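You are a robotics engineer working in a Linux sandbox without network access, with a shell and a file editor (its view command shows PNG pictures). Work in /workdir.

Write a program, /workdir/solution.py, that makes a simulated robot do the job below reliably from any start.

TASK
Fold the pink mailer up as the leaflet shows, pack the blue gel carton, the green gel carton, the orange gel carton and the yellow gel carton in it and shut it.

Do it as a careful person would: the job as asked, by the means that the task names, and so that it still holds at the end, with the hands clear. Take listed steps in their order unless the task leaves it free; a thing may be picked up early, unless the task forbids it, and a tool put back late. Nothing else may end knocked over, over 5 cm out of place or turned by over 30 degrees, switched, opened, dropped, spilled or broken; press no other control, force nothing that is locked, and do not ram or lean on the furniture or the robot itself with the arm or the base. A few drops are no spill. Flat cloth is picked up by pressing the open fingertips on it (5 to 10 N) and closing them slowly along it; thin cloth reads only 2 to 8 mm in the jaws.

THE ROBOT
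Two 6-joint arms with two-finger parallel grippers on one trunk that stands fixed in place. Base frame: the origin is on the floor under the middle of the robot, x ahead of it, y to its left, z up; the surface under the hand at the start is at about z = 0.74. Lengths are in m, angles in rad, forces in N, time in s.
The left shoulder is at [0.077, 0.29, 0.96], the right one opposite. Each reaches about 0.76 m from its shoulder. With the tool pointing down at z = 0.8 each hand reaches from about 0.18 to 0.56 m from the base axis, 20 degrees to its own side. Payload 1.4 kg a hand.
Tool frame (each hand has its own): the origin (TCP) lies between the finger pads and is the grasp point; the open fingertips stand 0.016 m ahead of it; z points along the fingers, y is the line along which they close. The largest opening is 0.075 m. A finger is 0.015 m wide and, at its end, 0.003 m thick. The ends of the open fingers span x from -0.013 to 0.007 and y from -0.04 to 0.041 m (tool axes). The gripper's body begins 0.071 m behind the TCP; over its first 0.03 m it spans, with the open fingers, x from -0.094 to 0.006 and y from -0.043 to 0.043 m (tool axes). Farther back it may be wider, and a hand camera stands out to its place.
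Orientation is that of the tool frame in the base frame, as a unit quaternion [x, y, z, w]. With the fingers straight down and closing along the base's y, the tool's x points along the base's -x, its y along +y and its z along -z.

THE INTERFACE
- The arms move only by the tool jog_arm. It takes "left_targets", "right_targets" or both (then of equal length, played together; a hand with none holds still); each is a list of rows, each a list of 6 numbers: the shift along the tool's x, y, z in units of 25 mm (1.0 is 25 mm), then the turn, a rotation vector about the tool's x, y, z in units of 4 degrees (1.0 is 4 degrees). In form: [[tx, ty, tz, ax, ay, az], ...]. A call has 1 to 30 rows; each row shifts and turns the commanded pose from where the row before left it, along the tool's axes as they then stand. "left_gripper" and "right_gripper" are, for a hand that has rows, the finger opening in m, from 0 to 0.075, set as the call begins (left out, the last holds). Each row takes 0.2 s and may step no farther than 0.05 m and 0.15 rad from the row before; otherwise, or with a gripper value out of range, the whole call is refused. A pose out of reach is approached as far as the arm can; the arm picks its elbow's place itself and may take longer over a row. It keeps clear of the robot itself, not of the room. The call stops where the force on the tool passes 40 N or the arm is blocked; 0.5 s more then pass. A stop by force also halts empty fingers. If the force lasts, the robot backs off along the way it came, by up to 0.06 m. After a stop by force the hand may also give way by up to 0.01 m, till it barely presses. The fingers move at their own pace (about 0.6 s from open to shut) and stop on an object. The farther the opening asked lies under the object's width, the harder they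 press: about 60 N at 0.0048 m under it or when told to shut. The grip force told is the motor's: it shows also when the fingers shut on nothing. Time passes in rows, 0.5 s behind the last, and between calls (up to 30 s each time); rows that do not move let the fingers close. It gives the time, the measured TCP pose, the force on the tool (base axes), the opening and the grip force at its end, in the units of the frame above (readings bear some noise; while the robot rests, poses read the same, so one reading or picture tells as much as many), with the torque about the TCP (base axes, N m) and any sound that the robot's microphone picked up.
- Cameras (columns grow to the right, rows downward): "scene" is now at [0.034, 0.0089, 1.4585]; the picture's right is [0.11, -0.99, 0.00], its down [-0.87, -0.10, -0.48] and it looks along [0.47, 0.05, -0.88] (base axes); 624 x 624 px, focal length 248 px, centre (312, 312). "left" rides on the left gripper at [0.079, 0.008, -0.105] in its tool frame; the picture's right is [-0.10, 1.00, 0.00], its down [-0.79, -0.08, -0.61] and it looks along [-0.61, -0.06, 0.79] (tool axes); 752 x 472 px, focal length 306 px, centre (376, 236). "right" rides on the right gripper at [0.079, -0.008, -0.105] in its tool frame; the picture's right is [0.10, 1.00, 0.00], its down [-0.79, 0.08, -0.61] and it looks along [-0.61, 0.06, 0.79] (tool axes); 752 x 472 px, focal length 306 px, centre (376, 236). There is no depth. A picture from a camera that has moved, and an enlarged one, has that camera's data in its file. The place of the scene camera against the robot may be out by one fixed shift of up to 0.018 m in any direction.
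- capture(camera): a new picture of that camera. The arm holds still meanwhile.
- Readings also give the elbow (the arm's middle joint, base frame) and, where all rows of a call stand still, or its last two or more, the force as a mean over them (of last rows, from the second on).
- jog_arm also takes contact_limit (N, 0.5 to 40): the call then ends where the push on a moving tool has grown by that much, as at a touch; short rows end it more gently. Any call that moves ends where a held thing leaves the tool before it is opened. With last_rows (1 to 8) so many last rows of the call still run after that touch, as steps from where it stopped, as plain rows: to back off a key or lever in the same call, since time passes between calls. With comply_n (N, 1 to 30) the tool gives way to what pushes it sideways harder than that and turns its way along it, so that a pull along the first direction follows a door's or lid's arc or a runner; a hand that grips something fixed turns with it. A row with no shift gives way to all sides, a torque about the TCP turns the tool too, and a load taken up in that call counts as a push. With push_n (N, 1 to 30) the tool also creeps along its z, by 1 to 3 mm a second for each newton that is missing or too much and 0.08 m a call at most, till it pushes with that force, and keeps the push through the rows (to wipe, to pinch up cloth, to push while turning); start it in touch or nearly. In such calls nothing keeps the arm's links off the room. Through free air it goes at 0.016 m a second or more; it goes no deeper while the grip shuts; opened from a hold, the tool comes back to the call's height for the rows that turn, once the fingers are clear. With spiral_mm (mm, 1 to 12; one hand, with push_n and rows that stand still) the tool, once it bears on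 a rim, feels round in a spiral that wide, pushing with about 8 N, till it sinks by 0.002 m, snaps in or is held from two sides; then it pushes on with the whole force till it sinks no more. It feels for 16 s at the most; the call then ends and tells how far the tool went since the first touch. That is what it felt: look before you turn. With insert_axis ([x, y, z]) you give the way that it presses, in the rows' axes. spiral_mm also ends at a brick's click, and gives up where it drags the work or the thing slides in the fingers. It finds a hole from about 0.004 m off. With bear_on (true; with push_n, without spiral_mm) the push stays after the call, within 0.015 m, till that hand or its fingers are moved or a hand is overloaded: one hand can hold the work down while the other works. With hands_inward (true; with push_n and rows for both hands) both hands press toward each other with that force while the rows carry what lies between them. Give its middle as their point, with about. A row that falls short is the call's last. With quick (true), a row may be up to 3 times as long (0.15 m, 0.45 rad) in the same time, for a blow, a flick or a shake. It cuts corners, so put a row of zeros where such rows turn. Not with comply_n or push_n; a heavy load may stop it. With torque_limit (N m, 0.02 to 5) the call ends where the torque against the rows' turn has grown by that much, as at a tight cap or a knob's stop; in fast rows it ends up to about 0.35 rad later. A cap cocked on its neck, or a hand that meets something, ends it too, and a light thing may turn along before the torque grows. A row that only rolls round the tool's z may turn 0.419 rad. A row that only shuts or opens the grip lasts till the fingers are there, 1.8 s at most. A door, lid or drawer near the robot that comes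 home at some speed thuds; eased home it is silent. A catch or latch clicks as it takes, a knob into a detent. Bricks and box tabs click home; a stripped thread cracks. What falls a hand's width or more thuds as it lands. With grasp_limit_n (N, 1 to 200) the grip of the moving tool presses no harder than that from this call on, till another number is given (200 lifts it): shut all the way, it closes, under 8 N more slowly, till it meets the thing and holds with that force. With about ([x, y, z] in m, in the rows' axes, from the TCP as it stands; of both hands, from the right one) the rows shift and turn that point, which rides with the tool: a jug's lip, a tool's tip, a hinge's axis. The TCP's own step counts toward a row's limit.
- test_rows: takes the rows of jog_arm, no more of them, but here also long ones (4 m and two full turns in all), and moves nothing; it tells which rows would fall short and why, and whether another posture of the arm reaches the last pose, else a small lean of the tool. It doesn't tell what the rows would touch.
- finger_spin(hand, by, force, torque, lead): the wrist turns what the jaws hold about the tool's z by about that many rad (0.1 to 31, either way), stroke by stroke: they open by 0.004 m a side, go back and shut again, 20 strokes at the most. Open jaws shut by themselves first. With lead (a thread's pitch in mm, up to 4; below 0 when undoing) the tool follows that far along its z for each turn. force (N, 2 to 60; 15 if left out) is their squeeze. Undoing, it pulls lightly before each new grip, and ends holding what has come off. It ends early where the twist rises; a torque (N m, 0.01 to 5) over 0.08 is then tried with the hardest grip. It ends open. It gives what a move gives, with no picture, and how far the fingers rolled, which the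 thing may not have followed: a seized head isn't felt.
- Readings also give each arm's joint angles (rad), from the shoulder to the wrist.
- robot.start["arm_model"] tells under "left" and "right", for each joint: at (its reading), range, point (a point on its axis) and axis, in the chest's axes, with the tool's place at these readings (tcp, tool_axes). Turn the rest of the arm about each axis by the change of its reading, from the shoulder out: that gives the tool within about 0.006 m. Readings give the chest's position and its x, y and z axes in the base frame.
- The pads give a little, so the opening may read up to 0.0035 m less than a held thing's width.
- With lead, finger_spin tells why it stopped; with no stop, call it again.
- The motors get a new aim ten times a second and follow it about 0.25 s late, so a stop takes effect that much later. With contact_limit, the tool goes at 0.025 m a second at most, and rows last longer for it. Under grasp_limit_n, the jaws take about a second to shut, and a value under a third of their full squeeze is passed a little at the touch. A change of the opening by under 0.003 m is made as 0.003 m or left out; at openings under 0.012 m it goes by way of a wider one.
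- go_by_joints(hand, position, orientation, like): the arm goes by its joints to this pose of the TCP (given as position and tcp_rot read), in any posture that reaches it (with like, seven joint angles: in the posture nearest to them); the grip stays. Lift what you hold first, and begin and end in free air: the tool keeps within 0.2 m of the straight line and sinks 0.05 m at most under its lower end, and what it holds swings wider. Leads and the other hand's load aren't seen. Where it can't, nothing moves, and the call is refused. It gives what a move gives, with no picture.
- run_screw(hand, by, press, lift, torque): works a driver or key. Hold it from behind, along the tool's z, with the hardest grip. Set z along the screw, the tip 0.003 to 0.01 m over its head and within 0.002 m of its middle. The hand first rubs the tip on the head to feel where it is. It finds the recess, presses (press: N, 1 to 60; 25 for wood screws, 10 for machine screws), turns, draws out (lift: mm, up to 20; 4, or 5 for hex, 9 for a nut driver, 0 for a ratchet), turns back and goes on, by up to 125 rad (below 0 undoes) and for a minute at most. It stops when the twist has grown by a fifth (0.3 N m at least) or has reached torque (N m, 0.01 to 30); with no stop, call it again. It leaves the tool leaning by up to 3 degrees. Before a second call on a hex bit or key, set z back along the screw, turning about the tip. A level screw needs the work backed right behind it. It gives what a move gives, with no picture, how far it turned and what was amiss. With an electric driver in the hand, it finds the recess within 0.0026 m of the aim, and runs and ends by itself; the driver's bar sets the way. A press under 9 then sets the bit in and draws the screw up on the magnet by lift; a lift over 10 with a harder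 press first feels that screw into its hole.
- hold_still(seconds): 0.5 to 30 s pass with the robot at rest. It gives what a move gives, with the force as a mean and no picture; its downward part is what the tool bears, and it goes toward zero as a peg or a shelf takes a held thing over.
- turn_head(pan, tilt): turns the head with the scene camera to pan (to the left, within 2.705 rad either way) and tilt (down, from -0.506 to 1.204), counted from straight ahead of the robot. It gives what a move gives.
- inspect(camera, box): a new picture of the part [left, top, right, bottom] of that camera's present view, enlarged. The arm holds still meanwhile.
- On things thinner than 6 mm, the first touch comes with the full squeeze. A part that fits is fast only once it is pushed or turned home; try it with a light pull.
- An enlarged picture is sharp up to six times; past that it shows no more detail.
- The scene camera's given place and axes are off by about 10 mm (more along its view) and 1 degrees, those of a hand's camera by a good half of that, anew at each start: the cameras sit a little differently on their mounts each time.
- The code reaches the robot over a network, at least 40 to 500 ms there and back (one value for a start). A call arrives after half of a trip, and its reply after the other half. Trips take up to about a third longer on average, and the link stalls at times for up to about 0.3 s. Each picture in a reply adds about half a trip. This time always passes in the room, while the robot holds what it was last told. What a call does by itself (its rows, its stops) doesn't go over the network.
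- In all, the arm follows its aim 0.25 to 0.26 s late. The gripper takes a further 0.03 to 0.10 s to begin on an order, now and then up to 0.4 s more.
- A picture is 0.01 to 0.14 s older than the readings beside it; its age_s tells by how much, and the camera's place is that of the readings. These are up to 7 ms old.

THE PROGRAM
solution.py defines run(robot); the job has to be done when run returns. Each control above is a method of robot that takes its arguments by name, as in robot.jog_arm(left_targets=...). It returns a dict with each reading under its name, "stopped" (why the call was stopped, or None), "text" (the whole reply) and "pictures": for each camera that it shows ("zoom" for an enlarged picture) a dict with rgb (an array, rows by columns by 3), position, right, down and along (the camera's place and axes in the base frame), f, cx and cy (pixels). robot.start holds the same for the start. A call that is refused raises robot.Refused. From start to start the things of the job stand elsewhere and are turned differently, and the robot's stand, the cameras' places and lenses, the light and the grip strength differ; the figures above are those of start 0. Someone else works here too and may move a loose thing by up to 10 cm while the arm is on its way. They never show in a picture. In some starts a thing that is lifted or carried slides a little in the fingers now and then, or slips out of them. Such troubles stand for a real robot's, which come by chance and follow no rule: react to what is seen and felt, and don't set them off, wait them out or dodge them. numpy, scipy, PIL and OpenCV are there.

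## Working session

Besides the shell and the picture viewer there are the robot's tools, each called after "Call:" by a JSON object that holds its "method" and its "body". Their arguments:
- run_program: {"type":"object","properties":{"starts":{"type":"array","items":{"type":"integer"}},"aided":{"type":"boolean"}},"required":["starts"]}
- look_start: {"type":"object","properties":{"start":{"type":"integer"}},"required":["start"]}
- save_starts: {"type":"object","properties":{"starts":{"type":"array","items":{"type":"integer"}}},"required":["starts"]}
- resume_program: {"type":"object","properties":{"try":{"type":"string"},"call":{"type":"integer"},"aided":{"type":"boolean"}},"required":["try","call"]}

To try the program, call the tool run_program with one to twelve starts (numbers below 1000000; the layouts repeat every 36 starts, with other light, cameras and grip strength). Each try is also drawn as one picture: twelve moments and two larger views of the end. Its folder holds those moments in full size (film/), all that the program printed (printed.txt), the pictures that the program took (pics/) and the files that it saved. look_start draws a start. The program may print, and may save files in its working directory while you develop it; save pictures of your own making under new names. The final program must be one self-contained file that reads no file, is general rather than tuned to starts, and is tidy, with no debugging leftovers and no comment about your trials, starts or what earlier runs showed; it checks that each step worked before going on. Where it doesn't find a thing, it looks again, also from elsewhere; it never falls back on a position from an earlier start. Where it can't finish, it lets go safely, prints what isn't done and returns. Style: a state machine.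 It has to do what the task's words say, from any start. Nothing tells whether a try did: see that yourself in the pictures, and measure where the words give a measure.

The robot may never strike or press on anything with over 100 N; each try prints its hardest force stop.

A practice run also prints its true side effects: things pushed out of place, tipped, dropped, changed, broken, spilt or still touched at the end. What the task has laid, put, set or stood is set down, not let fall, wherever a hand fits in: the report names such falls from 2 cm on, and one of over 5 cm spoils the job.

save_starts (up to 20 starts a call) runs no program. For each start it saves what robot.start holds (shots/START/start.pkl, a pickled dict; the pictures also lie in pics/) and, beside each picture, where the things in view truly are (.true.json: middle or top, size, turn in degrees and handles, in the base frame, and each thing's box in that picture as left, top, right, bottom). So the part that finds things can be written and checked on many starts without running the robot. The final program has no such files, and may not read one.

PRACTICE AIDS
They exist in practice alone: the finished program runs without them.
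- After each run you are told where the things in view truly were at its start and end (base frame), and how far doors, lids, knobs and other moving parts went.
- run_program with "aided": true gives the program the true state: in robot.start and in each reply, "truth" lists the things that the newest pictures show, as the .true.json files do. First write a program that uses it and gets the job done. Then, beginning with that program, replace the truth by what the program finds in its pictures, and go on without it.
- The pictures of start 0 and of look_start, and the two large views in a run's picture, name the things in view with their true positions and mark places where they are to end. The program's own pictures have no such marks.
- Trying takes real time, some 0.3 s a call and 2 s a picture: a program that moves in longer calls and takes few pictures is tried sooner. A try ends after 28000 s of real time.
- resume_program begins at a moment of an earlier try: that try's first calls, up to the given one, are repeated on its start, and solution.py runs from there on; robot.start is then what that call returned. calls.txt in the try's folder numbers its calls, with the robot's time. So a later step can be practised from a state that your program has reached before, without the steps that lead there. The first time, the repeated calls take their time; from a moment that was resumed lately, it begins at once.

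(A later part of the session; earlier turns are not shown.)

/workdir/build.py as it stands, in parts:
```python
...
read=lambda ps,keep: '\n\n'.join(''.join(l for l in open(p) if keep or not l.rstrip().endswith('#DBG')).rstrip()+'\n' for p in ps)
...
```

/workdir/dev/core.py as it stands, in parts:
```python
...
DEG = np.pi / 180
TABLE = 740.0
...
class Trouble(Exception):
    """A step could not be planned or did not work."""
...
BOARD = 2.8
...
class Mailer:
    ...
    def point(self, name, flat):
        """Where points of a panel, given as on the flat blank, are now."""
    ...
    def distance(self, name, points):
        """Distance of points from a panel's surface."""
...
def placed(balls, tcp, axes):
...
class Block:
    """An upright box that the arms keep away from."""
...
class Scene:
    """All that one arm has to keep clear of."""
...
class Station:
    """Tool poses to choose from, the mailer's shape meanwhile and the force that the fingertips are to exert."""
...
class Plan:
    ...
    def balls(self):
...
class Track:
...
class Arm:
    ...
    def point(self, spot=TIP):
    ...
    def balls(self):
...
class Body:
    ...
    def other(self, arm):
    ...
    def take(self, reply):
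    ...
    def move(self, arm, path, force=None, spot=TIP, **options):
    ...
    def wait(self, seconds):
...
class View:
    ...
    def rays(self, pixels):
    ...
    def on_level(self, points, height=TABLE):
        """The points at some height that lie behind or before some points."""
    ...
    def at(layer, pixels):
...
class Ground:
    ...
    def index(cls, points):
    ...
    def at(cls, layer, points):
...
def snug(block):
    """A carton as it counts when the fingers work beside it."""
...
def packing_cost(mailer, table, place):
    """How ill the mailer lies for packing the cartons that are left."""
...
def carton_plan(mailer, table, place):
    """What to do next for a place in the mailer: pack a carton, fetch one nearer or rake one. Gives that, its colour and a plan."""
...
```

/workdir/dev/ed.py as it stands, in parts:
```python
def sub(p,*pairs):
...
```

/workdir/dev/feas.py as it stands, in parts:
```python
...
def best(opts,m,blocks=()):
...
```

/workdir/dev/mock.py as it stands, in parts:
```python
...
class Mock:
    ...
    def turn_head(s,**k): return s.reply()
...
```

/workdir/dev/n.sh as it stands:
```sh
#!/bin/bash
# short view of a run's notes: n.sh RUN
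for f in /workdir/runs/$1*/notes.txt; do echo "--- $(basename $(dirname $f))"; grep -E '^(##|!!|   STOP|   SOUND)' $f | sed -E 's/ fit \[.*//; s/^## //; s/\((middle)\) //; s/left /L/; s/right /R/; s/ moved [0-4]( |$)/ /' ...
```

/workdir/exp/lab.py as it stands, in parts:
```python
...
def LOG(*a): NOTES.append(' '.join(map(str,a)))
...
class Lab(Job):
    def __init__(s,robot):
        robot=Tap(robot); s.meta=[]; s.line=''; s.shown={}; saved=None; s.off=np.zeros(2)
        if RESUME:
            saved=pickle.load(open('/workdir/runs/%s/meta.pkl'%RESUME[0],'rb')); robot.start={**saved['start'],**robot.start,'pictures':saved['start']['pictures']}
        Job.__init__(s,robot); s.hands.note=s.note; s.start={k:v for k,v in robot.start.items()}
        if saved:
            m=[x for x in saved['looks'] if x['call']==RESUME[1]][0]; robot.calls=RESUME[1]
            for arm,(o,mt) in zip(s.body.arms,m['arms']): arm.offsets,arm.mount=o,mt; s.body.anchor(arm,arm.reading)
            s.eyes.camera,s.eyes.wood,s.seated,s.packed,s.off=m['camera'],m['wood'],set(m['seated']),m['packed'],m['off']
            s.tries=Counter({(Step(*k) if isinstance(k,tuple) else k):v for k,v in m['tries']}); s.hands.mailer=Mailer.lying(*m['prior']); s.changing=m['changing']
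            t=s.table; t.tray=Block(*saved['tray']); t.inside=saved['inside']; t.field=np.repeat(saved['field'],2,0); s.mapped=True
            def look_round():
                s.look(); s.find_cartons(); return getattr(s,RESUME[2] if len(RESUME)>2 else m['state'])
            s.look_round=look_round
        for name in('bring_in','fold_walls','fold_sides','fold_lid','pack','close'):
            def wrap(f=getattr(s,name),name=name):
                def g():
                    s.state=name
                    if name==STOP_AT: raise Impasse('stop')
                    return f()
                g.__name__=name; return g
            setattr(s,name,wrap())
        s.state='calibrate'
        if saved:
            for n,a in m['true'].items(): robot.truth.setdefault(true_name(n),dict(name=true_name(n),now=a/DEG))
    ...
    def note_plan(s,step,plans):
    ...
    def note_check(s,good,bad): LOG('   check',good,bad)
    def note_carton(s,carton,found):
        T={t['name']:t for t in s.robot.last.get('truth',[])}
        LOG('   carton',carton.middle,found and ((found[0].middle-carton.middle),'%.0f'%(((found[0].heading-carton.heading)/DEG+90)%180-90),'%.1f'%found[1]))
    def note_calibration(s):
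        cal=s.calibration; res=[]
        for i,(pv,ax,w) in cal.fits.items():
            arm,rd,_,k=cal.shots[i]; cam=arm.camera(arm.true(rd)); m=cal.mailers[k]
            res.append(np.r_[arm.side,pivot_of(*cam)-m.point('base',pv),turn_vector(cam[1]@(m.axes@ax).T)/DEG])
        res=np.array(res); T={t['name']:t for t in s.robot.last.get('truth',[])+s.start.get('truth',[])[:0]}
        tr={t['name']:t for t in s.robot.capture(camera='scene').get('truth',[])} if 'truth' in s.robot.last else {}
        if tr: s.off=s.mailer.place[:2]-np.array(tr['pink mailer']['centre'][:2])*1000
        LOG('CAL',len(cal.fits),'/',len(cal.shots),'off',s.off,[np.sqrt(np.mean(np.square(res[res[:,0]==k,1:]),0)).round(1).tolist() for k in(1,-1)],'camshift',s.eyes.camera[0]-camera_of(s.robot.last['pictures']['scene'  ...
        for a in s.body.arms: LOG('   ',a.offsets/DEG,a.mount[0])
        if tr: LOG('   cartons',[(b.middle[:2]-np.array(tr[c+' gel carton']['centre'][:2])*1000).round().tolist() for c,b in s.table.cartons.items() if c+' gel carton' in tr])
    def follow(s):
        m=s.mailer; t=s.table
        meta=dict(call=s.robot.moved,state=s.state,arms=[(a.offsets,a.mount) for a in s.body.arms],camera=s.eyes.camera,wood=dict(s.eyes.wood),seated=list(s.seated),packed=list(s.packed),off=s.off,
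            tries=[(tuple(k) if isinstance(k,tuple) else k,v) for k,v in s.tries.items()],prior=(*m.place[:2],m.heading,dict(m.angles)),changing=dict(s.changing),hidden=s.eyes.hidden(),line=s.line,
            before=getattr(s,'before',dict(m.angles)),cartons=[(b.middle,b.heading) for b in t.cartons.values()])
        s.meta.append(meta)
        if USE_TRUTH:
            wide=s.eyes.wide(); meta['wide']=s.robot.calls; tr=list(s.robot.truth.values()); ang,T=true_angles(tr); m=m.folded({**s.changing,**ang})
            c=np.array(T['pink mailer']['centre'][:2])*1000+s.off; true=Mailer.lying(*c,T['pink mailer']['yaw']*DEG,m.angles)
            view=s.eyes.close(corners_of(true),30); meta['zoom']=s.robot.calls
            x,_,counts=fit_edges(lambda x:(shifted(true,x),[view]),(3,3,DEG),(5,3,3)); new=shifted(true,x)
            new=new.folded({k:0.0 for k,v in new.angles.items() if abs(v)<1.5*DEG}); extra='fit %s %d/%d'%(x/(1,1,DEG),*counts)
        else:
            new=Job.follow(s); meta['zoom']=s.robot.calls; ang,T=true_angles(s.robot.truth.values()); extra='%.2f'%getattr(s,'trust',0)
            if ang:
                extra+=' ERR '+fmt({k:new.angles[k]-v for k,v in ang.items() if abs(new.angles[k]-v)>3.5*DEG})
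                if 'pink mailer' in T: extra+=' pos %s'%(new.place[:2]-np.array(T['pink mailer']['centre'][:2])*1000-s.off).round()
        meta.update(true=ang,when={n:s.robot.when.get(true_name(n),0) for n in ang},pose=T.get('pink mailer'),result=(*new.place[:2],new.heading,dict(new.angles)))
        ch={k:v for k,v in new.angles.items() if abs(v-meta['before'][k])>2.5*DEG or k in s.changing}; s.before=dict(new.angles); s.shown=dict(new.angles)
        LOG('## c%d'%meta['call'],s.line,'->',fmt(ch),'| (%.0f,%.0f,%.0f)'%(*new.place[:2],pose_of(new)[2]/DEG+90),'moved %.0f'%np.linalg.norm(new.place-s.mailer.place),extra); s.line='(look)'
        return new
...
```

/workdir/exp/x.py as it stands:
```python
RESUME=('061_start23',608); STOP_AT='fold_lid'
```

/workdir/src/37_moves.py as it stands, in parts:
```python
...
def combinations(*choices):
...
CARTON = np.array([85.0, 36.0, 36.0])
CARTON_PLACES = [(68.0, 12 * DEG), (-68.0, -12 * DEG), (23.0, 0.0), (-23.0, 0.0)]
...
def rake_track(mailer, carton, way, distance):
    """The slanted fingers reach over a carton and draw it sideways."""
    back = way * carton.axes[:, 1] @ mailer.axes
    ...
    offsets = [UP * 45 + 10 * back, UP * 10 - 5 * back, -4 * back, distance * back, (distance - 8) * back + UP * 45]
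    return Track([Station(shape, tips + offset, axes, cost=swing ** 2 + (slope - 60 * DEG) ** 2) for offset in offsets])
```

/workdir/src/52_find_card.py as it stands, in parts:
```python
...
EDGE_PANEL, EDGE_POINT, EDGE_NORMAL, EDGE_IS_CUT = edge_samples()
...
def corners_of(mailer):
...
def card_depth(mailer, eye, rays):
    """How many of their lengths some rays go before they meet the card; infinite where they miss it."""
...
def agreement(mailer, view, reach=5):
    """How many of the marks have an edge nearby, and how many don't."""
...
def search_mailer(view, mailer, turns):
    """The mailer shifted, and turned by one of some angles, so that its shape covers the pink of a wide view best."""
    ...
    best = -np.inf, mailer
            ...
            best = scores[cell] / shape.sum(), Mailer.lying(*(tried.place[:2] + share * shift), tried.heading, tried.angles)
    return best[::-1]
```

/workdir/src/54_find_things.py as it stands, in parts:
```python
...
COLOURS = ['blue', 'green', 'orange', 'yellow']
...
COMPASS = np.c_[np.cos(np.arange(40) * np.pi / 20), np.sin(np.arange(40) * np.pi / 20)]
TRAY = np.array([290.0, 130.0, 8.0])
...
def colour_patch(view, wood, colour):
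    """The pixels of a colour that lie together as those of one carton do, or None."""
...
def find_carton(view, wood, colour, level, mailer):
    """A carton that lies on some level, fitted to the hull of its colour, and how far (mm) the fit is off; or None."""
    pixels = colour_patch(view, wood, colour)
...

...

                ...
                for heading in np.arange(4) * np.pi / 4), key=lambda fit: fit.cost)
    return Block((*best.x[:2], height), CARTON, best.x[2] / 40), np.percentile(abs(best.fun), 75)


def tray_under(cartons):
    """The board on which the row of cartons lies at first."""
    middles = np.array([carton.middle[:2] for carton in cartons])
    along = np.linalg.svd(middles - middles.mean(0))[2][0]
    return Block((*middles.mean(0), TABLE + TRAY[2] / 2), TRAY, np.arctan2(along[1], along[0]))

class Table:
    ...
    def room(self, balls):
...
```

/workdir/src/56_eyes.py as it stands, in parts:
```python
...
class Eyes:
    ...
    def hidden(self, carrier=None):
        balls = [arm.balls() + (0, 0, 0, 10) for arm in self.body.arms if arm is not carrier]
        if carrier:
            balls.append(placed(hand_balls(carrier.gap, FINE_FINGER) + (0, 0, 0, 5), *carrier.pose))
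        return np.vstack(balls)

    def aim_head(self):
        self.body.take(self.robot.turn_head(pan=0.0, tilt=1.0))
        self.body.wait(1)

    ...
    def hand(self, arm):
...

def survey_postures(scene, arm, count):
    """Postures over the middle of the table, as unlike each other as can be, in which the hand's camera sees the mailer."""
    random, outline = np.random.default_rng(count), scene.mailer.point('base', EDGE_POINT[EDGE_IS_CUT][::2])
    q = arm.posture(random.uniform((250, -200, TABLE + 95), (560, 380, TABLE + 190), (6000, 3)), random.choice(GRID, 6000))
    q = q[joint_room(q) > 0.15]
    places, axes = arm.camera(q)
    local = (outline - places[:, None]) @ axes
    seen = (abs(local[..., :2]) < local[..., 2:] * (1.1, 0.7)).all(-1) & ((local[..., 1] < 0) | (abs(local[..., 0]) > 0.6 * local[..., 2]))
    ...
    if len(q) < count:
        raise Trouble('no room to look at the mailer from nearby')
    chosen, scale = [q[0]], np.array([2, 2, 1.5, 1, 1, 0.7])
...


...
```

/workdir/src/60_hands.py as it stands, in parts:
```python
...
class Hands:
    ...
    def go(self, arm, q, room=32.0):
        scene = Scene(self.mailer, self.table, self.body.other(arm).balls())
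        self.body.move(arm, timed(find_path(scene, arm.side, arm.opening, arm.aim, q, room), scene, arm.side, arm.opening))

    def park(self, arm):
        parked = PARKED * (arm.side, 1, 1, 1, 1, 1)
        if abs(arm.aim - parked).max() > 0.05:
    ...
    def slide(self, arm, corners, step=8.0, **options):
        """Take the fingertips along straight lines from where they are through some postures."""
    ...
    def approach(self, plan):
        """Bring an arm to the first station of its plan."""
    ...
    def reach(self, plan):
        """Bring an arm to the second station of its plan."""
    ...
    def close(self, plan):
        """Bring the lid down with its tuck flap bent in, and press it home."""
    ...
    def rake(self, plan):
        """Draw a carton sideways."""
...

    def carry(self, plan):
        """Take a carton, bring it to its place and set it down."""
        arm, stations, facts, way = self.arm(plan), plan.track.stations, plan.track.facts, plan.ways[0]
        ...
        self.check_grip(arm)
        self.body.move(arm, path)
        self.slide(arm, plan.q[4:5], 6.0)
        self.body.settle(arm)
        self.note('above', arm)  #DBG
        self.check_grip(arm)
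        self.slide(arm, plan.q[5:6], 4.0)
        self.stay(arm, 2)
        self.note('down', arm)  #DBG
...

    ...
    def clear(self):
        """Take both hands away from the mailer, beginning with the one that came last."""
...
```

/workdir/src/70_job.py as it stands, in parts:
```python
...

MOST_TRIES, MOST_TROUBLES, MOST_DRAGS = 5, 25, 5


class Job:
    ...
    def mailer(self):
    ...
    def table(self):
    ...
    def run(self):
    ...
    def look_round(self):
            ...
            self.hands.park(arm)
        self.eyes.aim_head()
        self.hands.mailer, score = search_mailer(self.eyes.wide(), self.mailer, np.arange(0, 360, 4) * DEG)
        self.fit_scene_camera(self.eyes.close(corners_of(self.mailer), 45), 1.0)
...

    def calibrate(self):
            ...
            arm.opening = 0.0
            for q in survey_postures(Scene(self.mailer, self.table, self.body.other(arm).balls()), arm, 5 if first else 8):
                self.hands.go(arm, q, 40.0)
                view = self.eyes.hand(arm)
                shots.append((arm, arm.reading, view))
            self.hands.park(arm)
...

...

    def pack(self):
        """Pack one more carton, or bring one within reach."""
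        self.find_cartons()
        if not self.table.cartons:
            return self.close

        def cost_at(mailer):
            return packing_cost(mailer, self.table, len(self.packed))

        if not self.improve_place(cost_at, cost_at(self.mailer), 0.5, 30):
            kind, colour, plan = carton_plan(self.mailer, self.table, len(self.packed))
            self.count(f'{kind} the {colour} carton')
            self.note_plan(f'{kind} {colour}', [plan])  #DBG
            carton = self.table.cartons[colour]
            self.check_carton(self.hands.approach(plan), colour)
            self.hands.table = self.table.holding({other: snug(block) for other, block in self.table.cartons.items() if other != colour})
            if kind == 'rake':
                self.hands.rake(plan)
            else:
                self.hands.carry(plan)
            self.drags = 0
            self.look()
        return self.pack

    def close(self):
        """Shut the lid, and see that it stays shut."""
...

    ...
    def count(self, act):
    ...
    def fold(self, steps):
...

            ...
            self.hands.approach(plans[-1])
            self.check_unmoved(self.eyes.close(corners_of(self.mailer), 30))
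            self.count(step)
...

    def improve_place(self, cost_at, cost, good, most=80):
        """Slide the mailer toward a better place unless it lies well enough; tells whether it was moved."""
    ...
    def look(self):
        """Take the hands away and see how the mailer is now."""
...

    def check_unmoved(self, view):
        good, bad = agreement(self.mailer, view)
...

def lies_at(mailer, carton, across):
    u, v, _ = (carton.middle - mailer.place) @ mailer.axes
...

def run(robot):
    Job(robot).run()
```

```bash
cd /workdir && python3 - <<'E'
import sys; sys.path.insert(0,'dev')
from ed import sub,cut
s=open('src/70_job.py').read()
a=s.index('    def pack(self):'); b=s.index('    def close(self):')
s=s[:a]+'''    def pack(self):
        """Pack one more carton, or bring one within reach."""
        self.find_cartons()
        if not self.table.cartons:
            return self.close

        def cost_at(mailer):
            return packing_cost(mailer, self.table, len(self.packed))

        if self.improve_place(cost_at, cost_at(self.mailer), 0.5, 30):
            return self.pack
        for last in (False, False, True):
            kind, colour, plan = carton_plan(self.mailer, self.table, len(self.packed))
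            self.note_plan(f'{kind} {colour}', [plan])  #DBG
            if self.carton_lies_still(self.hands.approach(plan), colour) or last:
                break
            self.hands.clear()
        self.count(f'{kind} the {colour} carton')
        self.check_unmoved()
        self.move_carton(kind, colour, plan)
        self.drags = 0
        self.look()
        return self.pack

'''+s[b:]
a=s.index('    def check_unmoved(self'); b=s.index('def lies_at')
s=s[:a]+'''    def unmoved(self, view=None):
        good, bad = agreement(self.mailer, view or self.eyes.close(corners_of(self.mailer), 30))
        self.note_check(good, bad)  #DBG
        wary, self.wary = self.wary, bad < 1.5 * good + 15
        return self.wary or not wary

    def check_unmoved(self, view=None):
        if not self.unmoved(view):
            raise Trouble('the mailer has been moved')

    def carton_lies_still(self, arm, colour):
        """See from nearby whether a carton lies where it was thought to; if it doesn't, find where it is."""
        known, found = self.table.cartons[colour], self.carton_in(self.eyes.hand(arm), arm.name, colour)
        self.note_carton(known, found, colour)  #DBG
        if not found:
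            self.hands.clear()
            self.find_cartons(colour)
            return False
        along, across, _ = abs((found.middle - known.middle) @ known.axes)
        if along < 12 and across < 5 and abs(np.sin(found.heading - known.heading)) < 0.17:
            return True
        self.table.cartons[colour] = found
        return False

    def find_cartons(self, doubted=None):
        """See which cartons are packed and where the others lie. One that the lid hides stays where it was last seen."""
        wide, spots, seen = self.eyes.wide(), {}, {}
        for colour in COLOURS:
            pixels = colour_patch(wide, self.eyes.wood['scene'], colour)
            if pixels is not None and len(pixels):
                spots[colour] = wide.on_level(wide.place + wide.rays(np.median(pixels, axis=0)), TABLE + 30)
        while spots:
            first = next(iter(spots.values()))
            group = [colour for colour, spot in spots.items() if np.linalg.norm(spot - first) < 260]
            view = self.eyes.close([spots.pop(colour) for colour in group], 75)
            seen.update({colour: self.carton_in(view, 'scene', colour) for colour in group})
        cartons = {**{colour: packed_carton(self.mailer, place) for place, colour in enumerate(self.packed)}, **self.table.cartons}
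        for colour in COLOURS:
            known, found = cartons.get(colour), seen.get(colour)
            hidden = known and colour != doubted and visible_share(wide, self.mailer, known) < 0.55
            if not hidden or found and np.linalg.norm(found.middle - known.middle) > 45:
                cartons[colour] = found or self.search_carton(colour, known)
        self.packed = []
        for place in range(len(COLOURS)):
            here = [colour for colour, carton in cartons.items() if lies_at(self.mailer, carton, place)]
            if not here:
                break
            self.packed.append(here[0])
            del cartons[here[0]]
        self.table.cartons = cartons

    def search_carton(self, colour, known):
        """Look with the hands' cameras round the place where a carton was last seen."""
        self.count('finding the cartons')
        for arm in sorted(self.body.arms, key=lambda arm: -arm.side * known.middle[1]) if known else ():
            scene, found = Scene(self.mailer, self.table, self.body.other(arm).balls()), None
            for q in survey_postures(scene, arm, known.middle + np.pad(90 * COMPASS, ((0, 0), (0, 1))), 4):
                if not found:
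                    self.hands.go(arm, q, 40.0)
                    found = self.carton_in(self.eyes.hand(arm), arm.name, colour)
            self.hands.park(arm)
            if found:
                return found
        raise Trouble(f'the {colour} carton is not in sight')

    def carton_in(self, view, camera, colour):
        """A carton in a view, on the level of whatever it lies on; or None."""
        level, wood = TABLE + TRAY[2], self.eyes.wood.get(camera, self.eyes.wood['scene'])
        for _ in range(2):
            carton, tried = find_carton(view, wood, colour, level, self.mailer), level
            if carton and self.table.tray and self.table.tray.room(np.r_[carton.middle[:2], TABLE, 0]) > 1:
                level = TABLE + BOARD * (self.mailer.distance('base', np.r_[carton.middle[:2], TABLE][None])[0] < 5)
            if level == tried:
                break
        return carton


'''+s[b:]
a=s.index('def lies_at'); b=s.index('def run(robot)')
s=s[:a]+'''def packed_carton(mailer, place):
    return Block(mailer.point('base', (CARTON_PLACES[place][0], 0, (BOARD + CARTON[2]) / 2)), CARTON, mailer.heading + np.pi / 2)


def lies_at(mailer, carton, place):
    u, v, _ = (carton.middle - mailer.place) @ mailer.axes
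    return abs(u - 1.05 * CARTON_PLACES[place][0]) < 17 and abs(v) < 28 and abs(np.cos(carton.heading - mailer.heading)) < 0.3


'''+s[b:]
s=s.replace("self.check_unmoved(self.eyes.close(corners_of(self.mailer), 30))","self.check_unmoved()")
s=s.replace('''    def improve_place(''','''    def move_carton(self, kind, colour, plan):
        """Rake a carton or carry it, and note where it should then be."""
        cartons = self.table.cartons
        self.table.cartons = {other: snug(block) for other, block in cartons.items() if other != colour}
        try:
            self.hands.rake(plan) if kind == 'rake' else self.hands.carry(plan, self.unmoved)
            if kind == 'pack':
                self.packed.append(colour)
                del cartons[colour]
            else:
                cartons[colour] = plan.track.facts['goal']
        finally:
            self.table.cartons = cartons

    def improve_place(''')
s=s.replace("""        self.eyes.aim_head()
        self.hands.mailer, score = search_mailer(""","""        self.eyes.aim_head(HEAD_PANS[self.tries['look round'] - 1])
        self.hands.mailer = search_mailer(""")
s=s.replace("MOST_TRIES, MOST_TROUBLES, MOST_DRAGS = 5, 25, 5\n","MOST_TRIES, MOST_TROUBLES, MOST_DRAGS = 5, 25, 5\nHEAD_PANS = [0.0, 0.2, -0.2, 0.5, -0.5]\n")
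s=s.replace("""            for q in survey_postures(Scene(self.mailer, self.table, self.body.other(arm).balls()), arm, 5 if first else 8):
                self.hands.go(arm, q, 40.0)
                view = self.eyes.hand(arm)
                shots.append((arm, arm.reading, view))""","""            scene = Scene(self.mailer, self.table, self.body.other(arm).balls())
            for q in survey_postures(scene, arm, self.mailer.point('base', EDGE_POINT[EDGE_IS_CUT][::2]), 5 if first else 8):
                self.hands.go(arm, q, 40.0)
                view = self.eyes.hand(arm)
                shots.append((arm, arm.reading, view))""")
open('src/70_job.py','w').write(s)
sub('src/52_find_card.py',"    return best[::-1]","    return best[1]")
sub('src/56_eyes.py',"""    def aim_head(self):
        self.body.take(self.robot.turn_head(pan=0.0, tilt=1.0))
        self.body.wait(1)""","""    def aim_head(self, pan):
        self.body.take(self.robot.turn_head(pan=pan, tilt=1.0))
        self.body.wait(1)
        self.camera = None""",
'''def survey_postures(scene, arm, count):
    """Postures over the middle of the table, as unlike each other as can be, in which the hand's camera sees the mailer."""
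    random, outline = np.random.default_rng(count), scene.mailer.point('base', EDGE_POINT[EDGE_IS_CUT][::2])
''','''def survey_postures(scene, arm, points, count):
    """Postures over the middle of the table, as unlike each other as can be, in which the hand's camera sees some points."""
    random = np.random.default_rng(count)
''',"local = (outline - places[:, None]) @ axes","local = (points - places[:, None]) @ axes","no room to look at the mailer from nearby","no room to look from nearby",
"""        balls = [arm.balls() + (0, 0, 0, 10) for arm in self.body.arms if arm is not carrier]
""","""        balls = [arm.balls() + (0, 0, 0, 10) for arm in self.body.arms if arm is not carrier]
        balls += [placed(arm.load, *arm.pose) + (0, 0, 0, 6) for arm in self.body.arms if arm.load is not None]
""")
sub('src/54_find_things.py',"""fitted to the hull of its colour, and how far (mm) the fit is off; or None.""","""fitted to the hull of its colour; or None.""",
"best.x[2] / 40), np.percentile(abs(best.fun), 75)\n","""best.x[2] / 40)


def visible_share(view, mailer, block):
    \"\"\"How much of a block's top is in sight.\"\"\"
    points = block.middle + (np.stack(combinations([-0.8, 0, 0.8], [-0.7, 0, 0.7], [1]), 1) * block.half) @ block.axes.T
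    return np.mean(view.at(view.open, view.pixels(points)) * (card_depth(mailer, view.place, points - view.place) > 1))
""")
sub('src/37_moves.py',"""    return Track([Station(shape, tips + offset, axes, cost=swing ** 2 + (slope - 60 * DEG) ** 2) for offset in offsets])""",
"""    return Track([Station(shape, tips + offset, axes, cost=swing ** 2 + (slope - 60 * DEG) ** 2) for offset in offsets],
                 goal=Block(carton.middle + way * distance * carton.axes[:, 1], CARTON, carton.heading))""")
sub('src/60_hands.py','''    def carry(self, plan):
        """Take a carton, bring it to its place and set it down."""''','''    def carry(self, plan, unmoved):
        """Take a carton, bring it to its place and set it down; or back, should the mailer have been moved meanwhile."""''',
"""        self.body.move(arm, path)
        self.slide(arm, plan.q[4:5], 6.0)
""","""        self.body.move(arm, path)
        if not unmoved():
            self.body.move(arm, path[::-1])
            self.slide(arm, plan.q[2:0:-1], 6.0)
            raise Trouble('the mailer has been moved')
        self.slide(arm, plan.q[4:5], 6.0)
""")
s=open('exp/lab.py').read()
a=s.index('    def note_carton'); b=s.index('    def note_calibration')
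s=s[:a]+'''    def note_carton(s,carton,found,colour):
        T=s.robot.truth.get(colour+' gel carton'); d=lambda p,h:'%s %.0f'%(((p-carton.middle)@carton.axes)[:2],((h-carton.heading)/DEG+90)%180-90)
        LOG('   carton',carton.middle,'hand',found and d(found.middle,found.heading),'true',T and d(np.array(T['centre'])*1000+np.r_[s.off,0],T['yaw']*DEG))
'''+s[b:]
s=s.replace("s.mapped=True\n","s.mapped=True\n            t.cartons={c:Block(p,CARTON,h) for c,(p,h) in zip(m.get('colours',COLOURS),m['cartons'])}\n")
s=s.replace("cartons=[(b.middle,b.heading) for b in t.cartons.values()])","cartons=[(b.middle,b.heading) for b in t.cartons.values()],colours=list(t.cartons))")
open('exp/lab.py','w').write(s)
E
grep -n "survey_postures\|search_mailer\|find_carton(" dev/*.py | head; python3 build.py exp/lab.py exp/x.py
```

```text
dev/c1.py:9:    m,s=search_mailer(wide,Mailer.lying(400,0,0),np.arange(0,360,4)*DEG)
dev/core.py:1619:def search_mailer(view, mailer, turns):
dev/core.py:1686:def find_carton(view, wood, colour, level, mailer):
dev/core.py:1849:def survey_postures(scene, arm, count):
dev/core.py:2473:        self.hands.mailer, score = search_mailer(self.eyes.wide(), self.mailer, np.arange(0, 360, 4) * DEG)
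dev/core.py:2485:            for q in survey_postures(Scene(self.mailer, self.table, self.body.other(arm).balls()), arm, 5 if first else 8):
dev/core.py:2660:        found = find_carton(self.eyes.hand(arm), self.eyes.wood[arm.name], colour, carton.middle[2] - CARTON[2] / 2, self.mailer)
dev/core.py:2698:            found = find_carton(view, self.eyes.wood['scene'], colour, level, self.mailer)
dev/g2.py:15:            r=find_carton(vv,wood,col,TABLE+8,m)
dev/v1.py:14:    m,s=search_mailer(v,Mailer.lying(400,0,0),np.arange(0,360,4)*DEG); T=things(n)['pink mailer']
```

Call:
{"method": "resume_program", "body": {"try": "061_start23", "call": 608, "aided": true}}

```text
start 23: the program ran to its end; ended at 1511 s after 220 calls; force stops 0; side effects: none; picture: runs/073_start23/film.png
truly, at the start (base frame, m): pink mailer middle [0.314, 0.207, 0.741], turned -37.0 degrees; blue gel carton middle [0.581, 0.038, 0.766], turned -164.0 degrees; pink mailer inside top [0.317, 0.21, 0.743], turned -37.0 degrees; green gel carton middle [0.596, -0.031, 0.766], turned -169.0 degrees; orange gel carton middle [0.611, -0.099, 0.766], turned -166.0 degrees; yellow gel carton middle [0.627, -0.167, 0.766], turned -170.0 degrees; pink mailer back wall middle [0.373, 0.285, 0.741], turned to -0.0 degrees (shut 90.0, open 0.0); pink mailer front wall middle [0.256, 0.128, 0.741], turned to 0.0 degrees (shut 90.0, open 0.0); pink mailer left outer wall middle [0.203, 0.291, 0.741], turned to 0.0 degrees (shut 90.0, open 0.0); pink mailer right outer wall middle [0.426, 0.122, 0.741], turned to 0.0 degrees (shut 90.0, open 0.0); pink mailer left back ear middle [0.265, 0.365, 0.741], turned to 0.0 degrees (shut 90.0, open 0.0); pink mailer right back ear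 middle [0.48, 0.203, 0.741], turned to 0.0 degrees (shut 90.0, open 0.0); pink mailer left wall top middle [0.175, 0.312, 0.741], turned to 0.0 degrees (shut 90.0, open 0.0); pink mailer lid middle [0.431, 0.362, 0.741], turned to 0.0 degrees (shut 90.0, open 0.0); pink mailer right wall top middle [0.454, 0.101, 0.741], turned to 0.0 degrees (shut 90.0, open 0.0); pink mailer right front ear middle [0.364, 0.048, 0.741], turned to -0.0 degrees (shut 90.0, open 0.0)
truly, at the end (base frame, m): pink mailer middle [0.409, 0.073, 0.741], turned -99.0 degrees; pink mailer inside top [0.413, 0.073, 0.743], turned -99.0 degrees; green gel carton middle [0.596, -0.031, 0.766], turned -169.0 degrees; orange gel carton middle [0.611, -0.099, 0.766], turned -166.0 degrees; yellow gel carton middle [0.627, -0.167, 0.766], turned -170.0 degrees; teal face towel middle [0.181, 0.703, 0.762], its own corners [[0.196, 0.82, 0.745], [0.204, 0.686, 0.743], [0.249, 0.725, 0.753], [0.032, 0.713, 0.743]], 24% lying open
truly, parts that move: pink mailer back wall turns from 90 (shut) to 0 (open) degrees: -0 at the start, -0 to 91.3 on the way, 90.8 at the end; pink mailer front wall turns from 90 (shut) to 0 (open) degrees: 0 at the start, 0 to 89.3 on the way, 89.3 at the end; pink mailer left outer wall turns from 90 (shut) to 0 (open) degrees: 0 at the start, 0 to 90.4 on the way, 89.6 at the end; pink mailer right outer wall turns from 90 (shut) to 0 (open) degrees: 0 at the start, 0 to 90.4 on the way, 89.6 at the end; pink mailer left back ear turns from 90 (shut) to 0 (open) degrees: 0 at the start, 0 to 99.1 on the way, 89.6 at the end; pink mailer right back ear turns from 90 (shut) to 0 (open) degrees: 0 at the start, 0 to 91 on the way, 89.6 at the end; pink mailer left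 wall top turns from 90 (shut) to 0 (open) degrees: 0 at the start, 0 to 98.9 on the way, 79.8 at the end; pink mailer lid turns from 90 (shut) to 0 (open) degrees: 0 at the start, -0.7 to 0 on the way, -0.3 at the end
Trouble in fold_lid: stop
Not done: stopped in fold_lid; the mailer is not shut; cartons not packed: blue, green, orange, yellow.
t 1510 calls 828 cpu 9
```

```bash
cd /workdir && dev/n.sh 073; grep -E "^ (seat|squee)" runs/073_start23/notes.txt | sed -E 's/rot [^F]*F/F/; s/\| mv/mv/' | cut -c1-120
```

```text
--- 073_start23
c610  -> Ro=43 Rt=45 Ri=16 | (379,60,-1) 
   SOUND click, click
c678 roll first side (right) RL 0.3 -> F=88 B=91 RFE=90 Ro=90 Rt=45 Ri=99 | (378,62,-0) 
c726 lift side (left) LR 0.0 -> Rt=80 Lo=44 Li=28 | (378,61,-0) 
c746 curl side (left) L 0.1 -> Lo=40 Lt=42 Li=22 | (378,61,0) 
c767 drag to [420.  60. -10.] L 0.0 ->  | (418,59,-10) 
   SOUND click, click
c826 roll side (left) LR 0.1 -> F=89 B=91 Lo=90 Lt=80 Li=99 | (419,59,-11) 
!! Trouble in fold_lid: stop
!! Not done: stopped in fold_lid; the mailer is not shut; cartons not packed: blue, green, orange, yellow.
 squeezedr c658 gap 8.4 lag -3 1 1 F 1 -1 2 | RBE=90 Ri=111 mv -2 4 3  unan hnan
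 squeezedr c662 gap 8.4 lag -2 -1 0 F 1 -1 4 | Ri=110 mv -2 4 3  unan hnan
 seat 0.8 7r c664 gap 9.0 lag -2 -2 -0 F -1 1 -9 |  mv -2 4 3  unan hnan
 seat 1.1 7r c665 gap 9.0 lag -2 -3 1 F -2 2 -11 |  mv -2 4 3  unan hnan
 seat 1.3 8r c666 gap 9.0 lag -2 -2 2 F -2 2 -13 | Ri=108 mv -2 4 3  unan hnan
 seat 1.6 9r c667 gap 9.3 lag -2 -3 3 F -2 2 -15 | Ri=106 mv -2 4 3  unan hnan
 seat 1.8 12r c668 gap 9.3 lag -2 -2 4 F -3 2 -18 | Ri=102 mv -2 4 3  unan hnan
 seat 2.0 15r c669 gap 9.6 lag -2 -3 -2 F -3 1 -18 | Ri=100 mv -2 4 3  unan hnan
 squeezedl c806 gap 8.4 lag -1 4 1 F -0 0 -3 | LBE=90 Lt=71 Li=109 mv -3 4 1  u101.98 h1.20 u100.81 h0.17
 squeezedl c812 gap 8.4 lag 1 -1 0 F -0 0 -1 | F=88 Lt=72 Li=108 mv -3 4 1  u102.04 h1.03 u100.81 h0.17
 seat 0.8 7l c814 gap 9.3 lag 1 -2 1 F 1 2 -12 |  mv -3 4 1  u102.03 h1.01 u100.81 h0.17
 seat 1.1 8l c815 gap 9.3 lag 1 -1 3 F 1 2 -14 | Lt=79 Li=101 mv -3 4 1  u101.96 h0.30 u100.81 h0.17
 seat 1.3 10l c816 gap 9.3 lag 1 -2 4 F 2 3 -18 | F=89 Lt=80 Li=100 mv -3 4 1  u101.94 h0.17 u100.81 h0.17
```

```bash
cd /workdir && ls && cat exp/x.py && wc -l src/*.py exp/lab.py && ls -d runs/* 2>/dev/null | tail -5; ls
```

```text
build.py
dev
exp
geo.py
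pics
runs
shots
solution.py
src
start0
tab.py
topdown.py
RESUME=('061_start23',608); STOP_AT='fold_lid'
    65 src/00_head.py
    68 src/10_kin.py
    97 src/20_card.py
   202 src/30_world.py
   145 src/35_tracks.py
   502 src/37_moves.py
    96 src/38_steps.py
   192 src/40_motion.py
    99 src/50_sight.py
   154 src/52_find_card.py
   165 src/54_find_things.py
   120 src/56_eyes.py
   173 src/58_planner.py
   329 src/60_hands.py
   331 src/70_job.py
   115 exp/lab.py
  2853 total
runs/069_start23
runs/070_start23
runs/071_start23
runs/072_start23
runs/073_start23
build.py
dev
exp
geo.py
pics
runs
shots
solution.py
src
start0
tab.py
topdown.py
```

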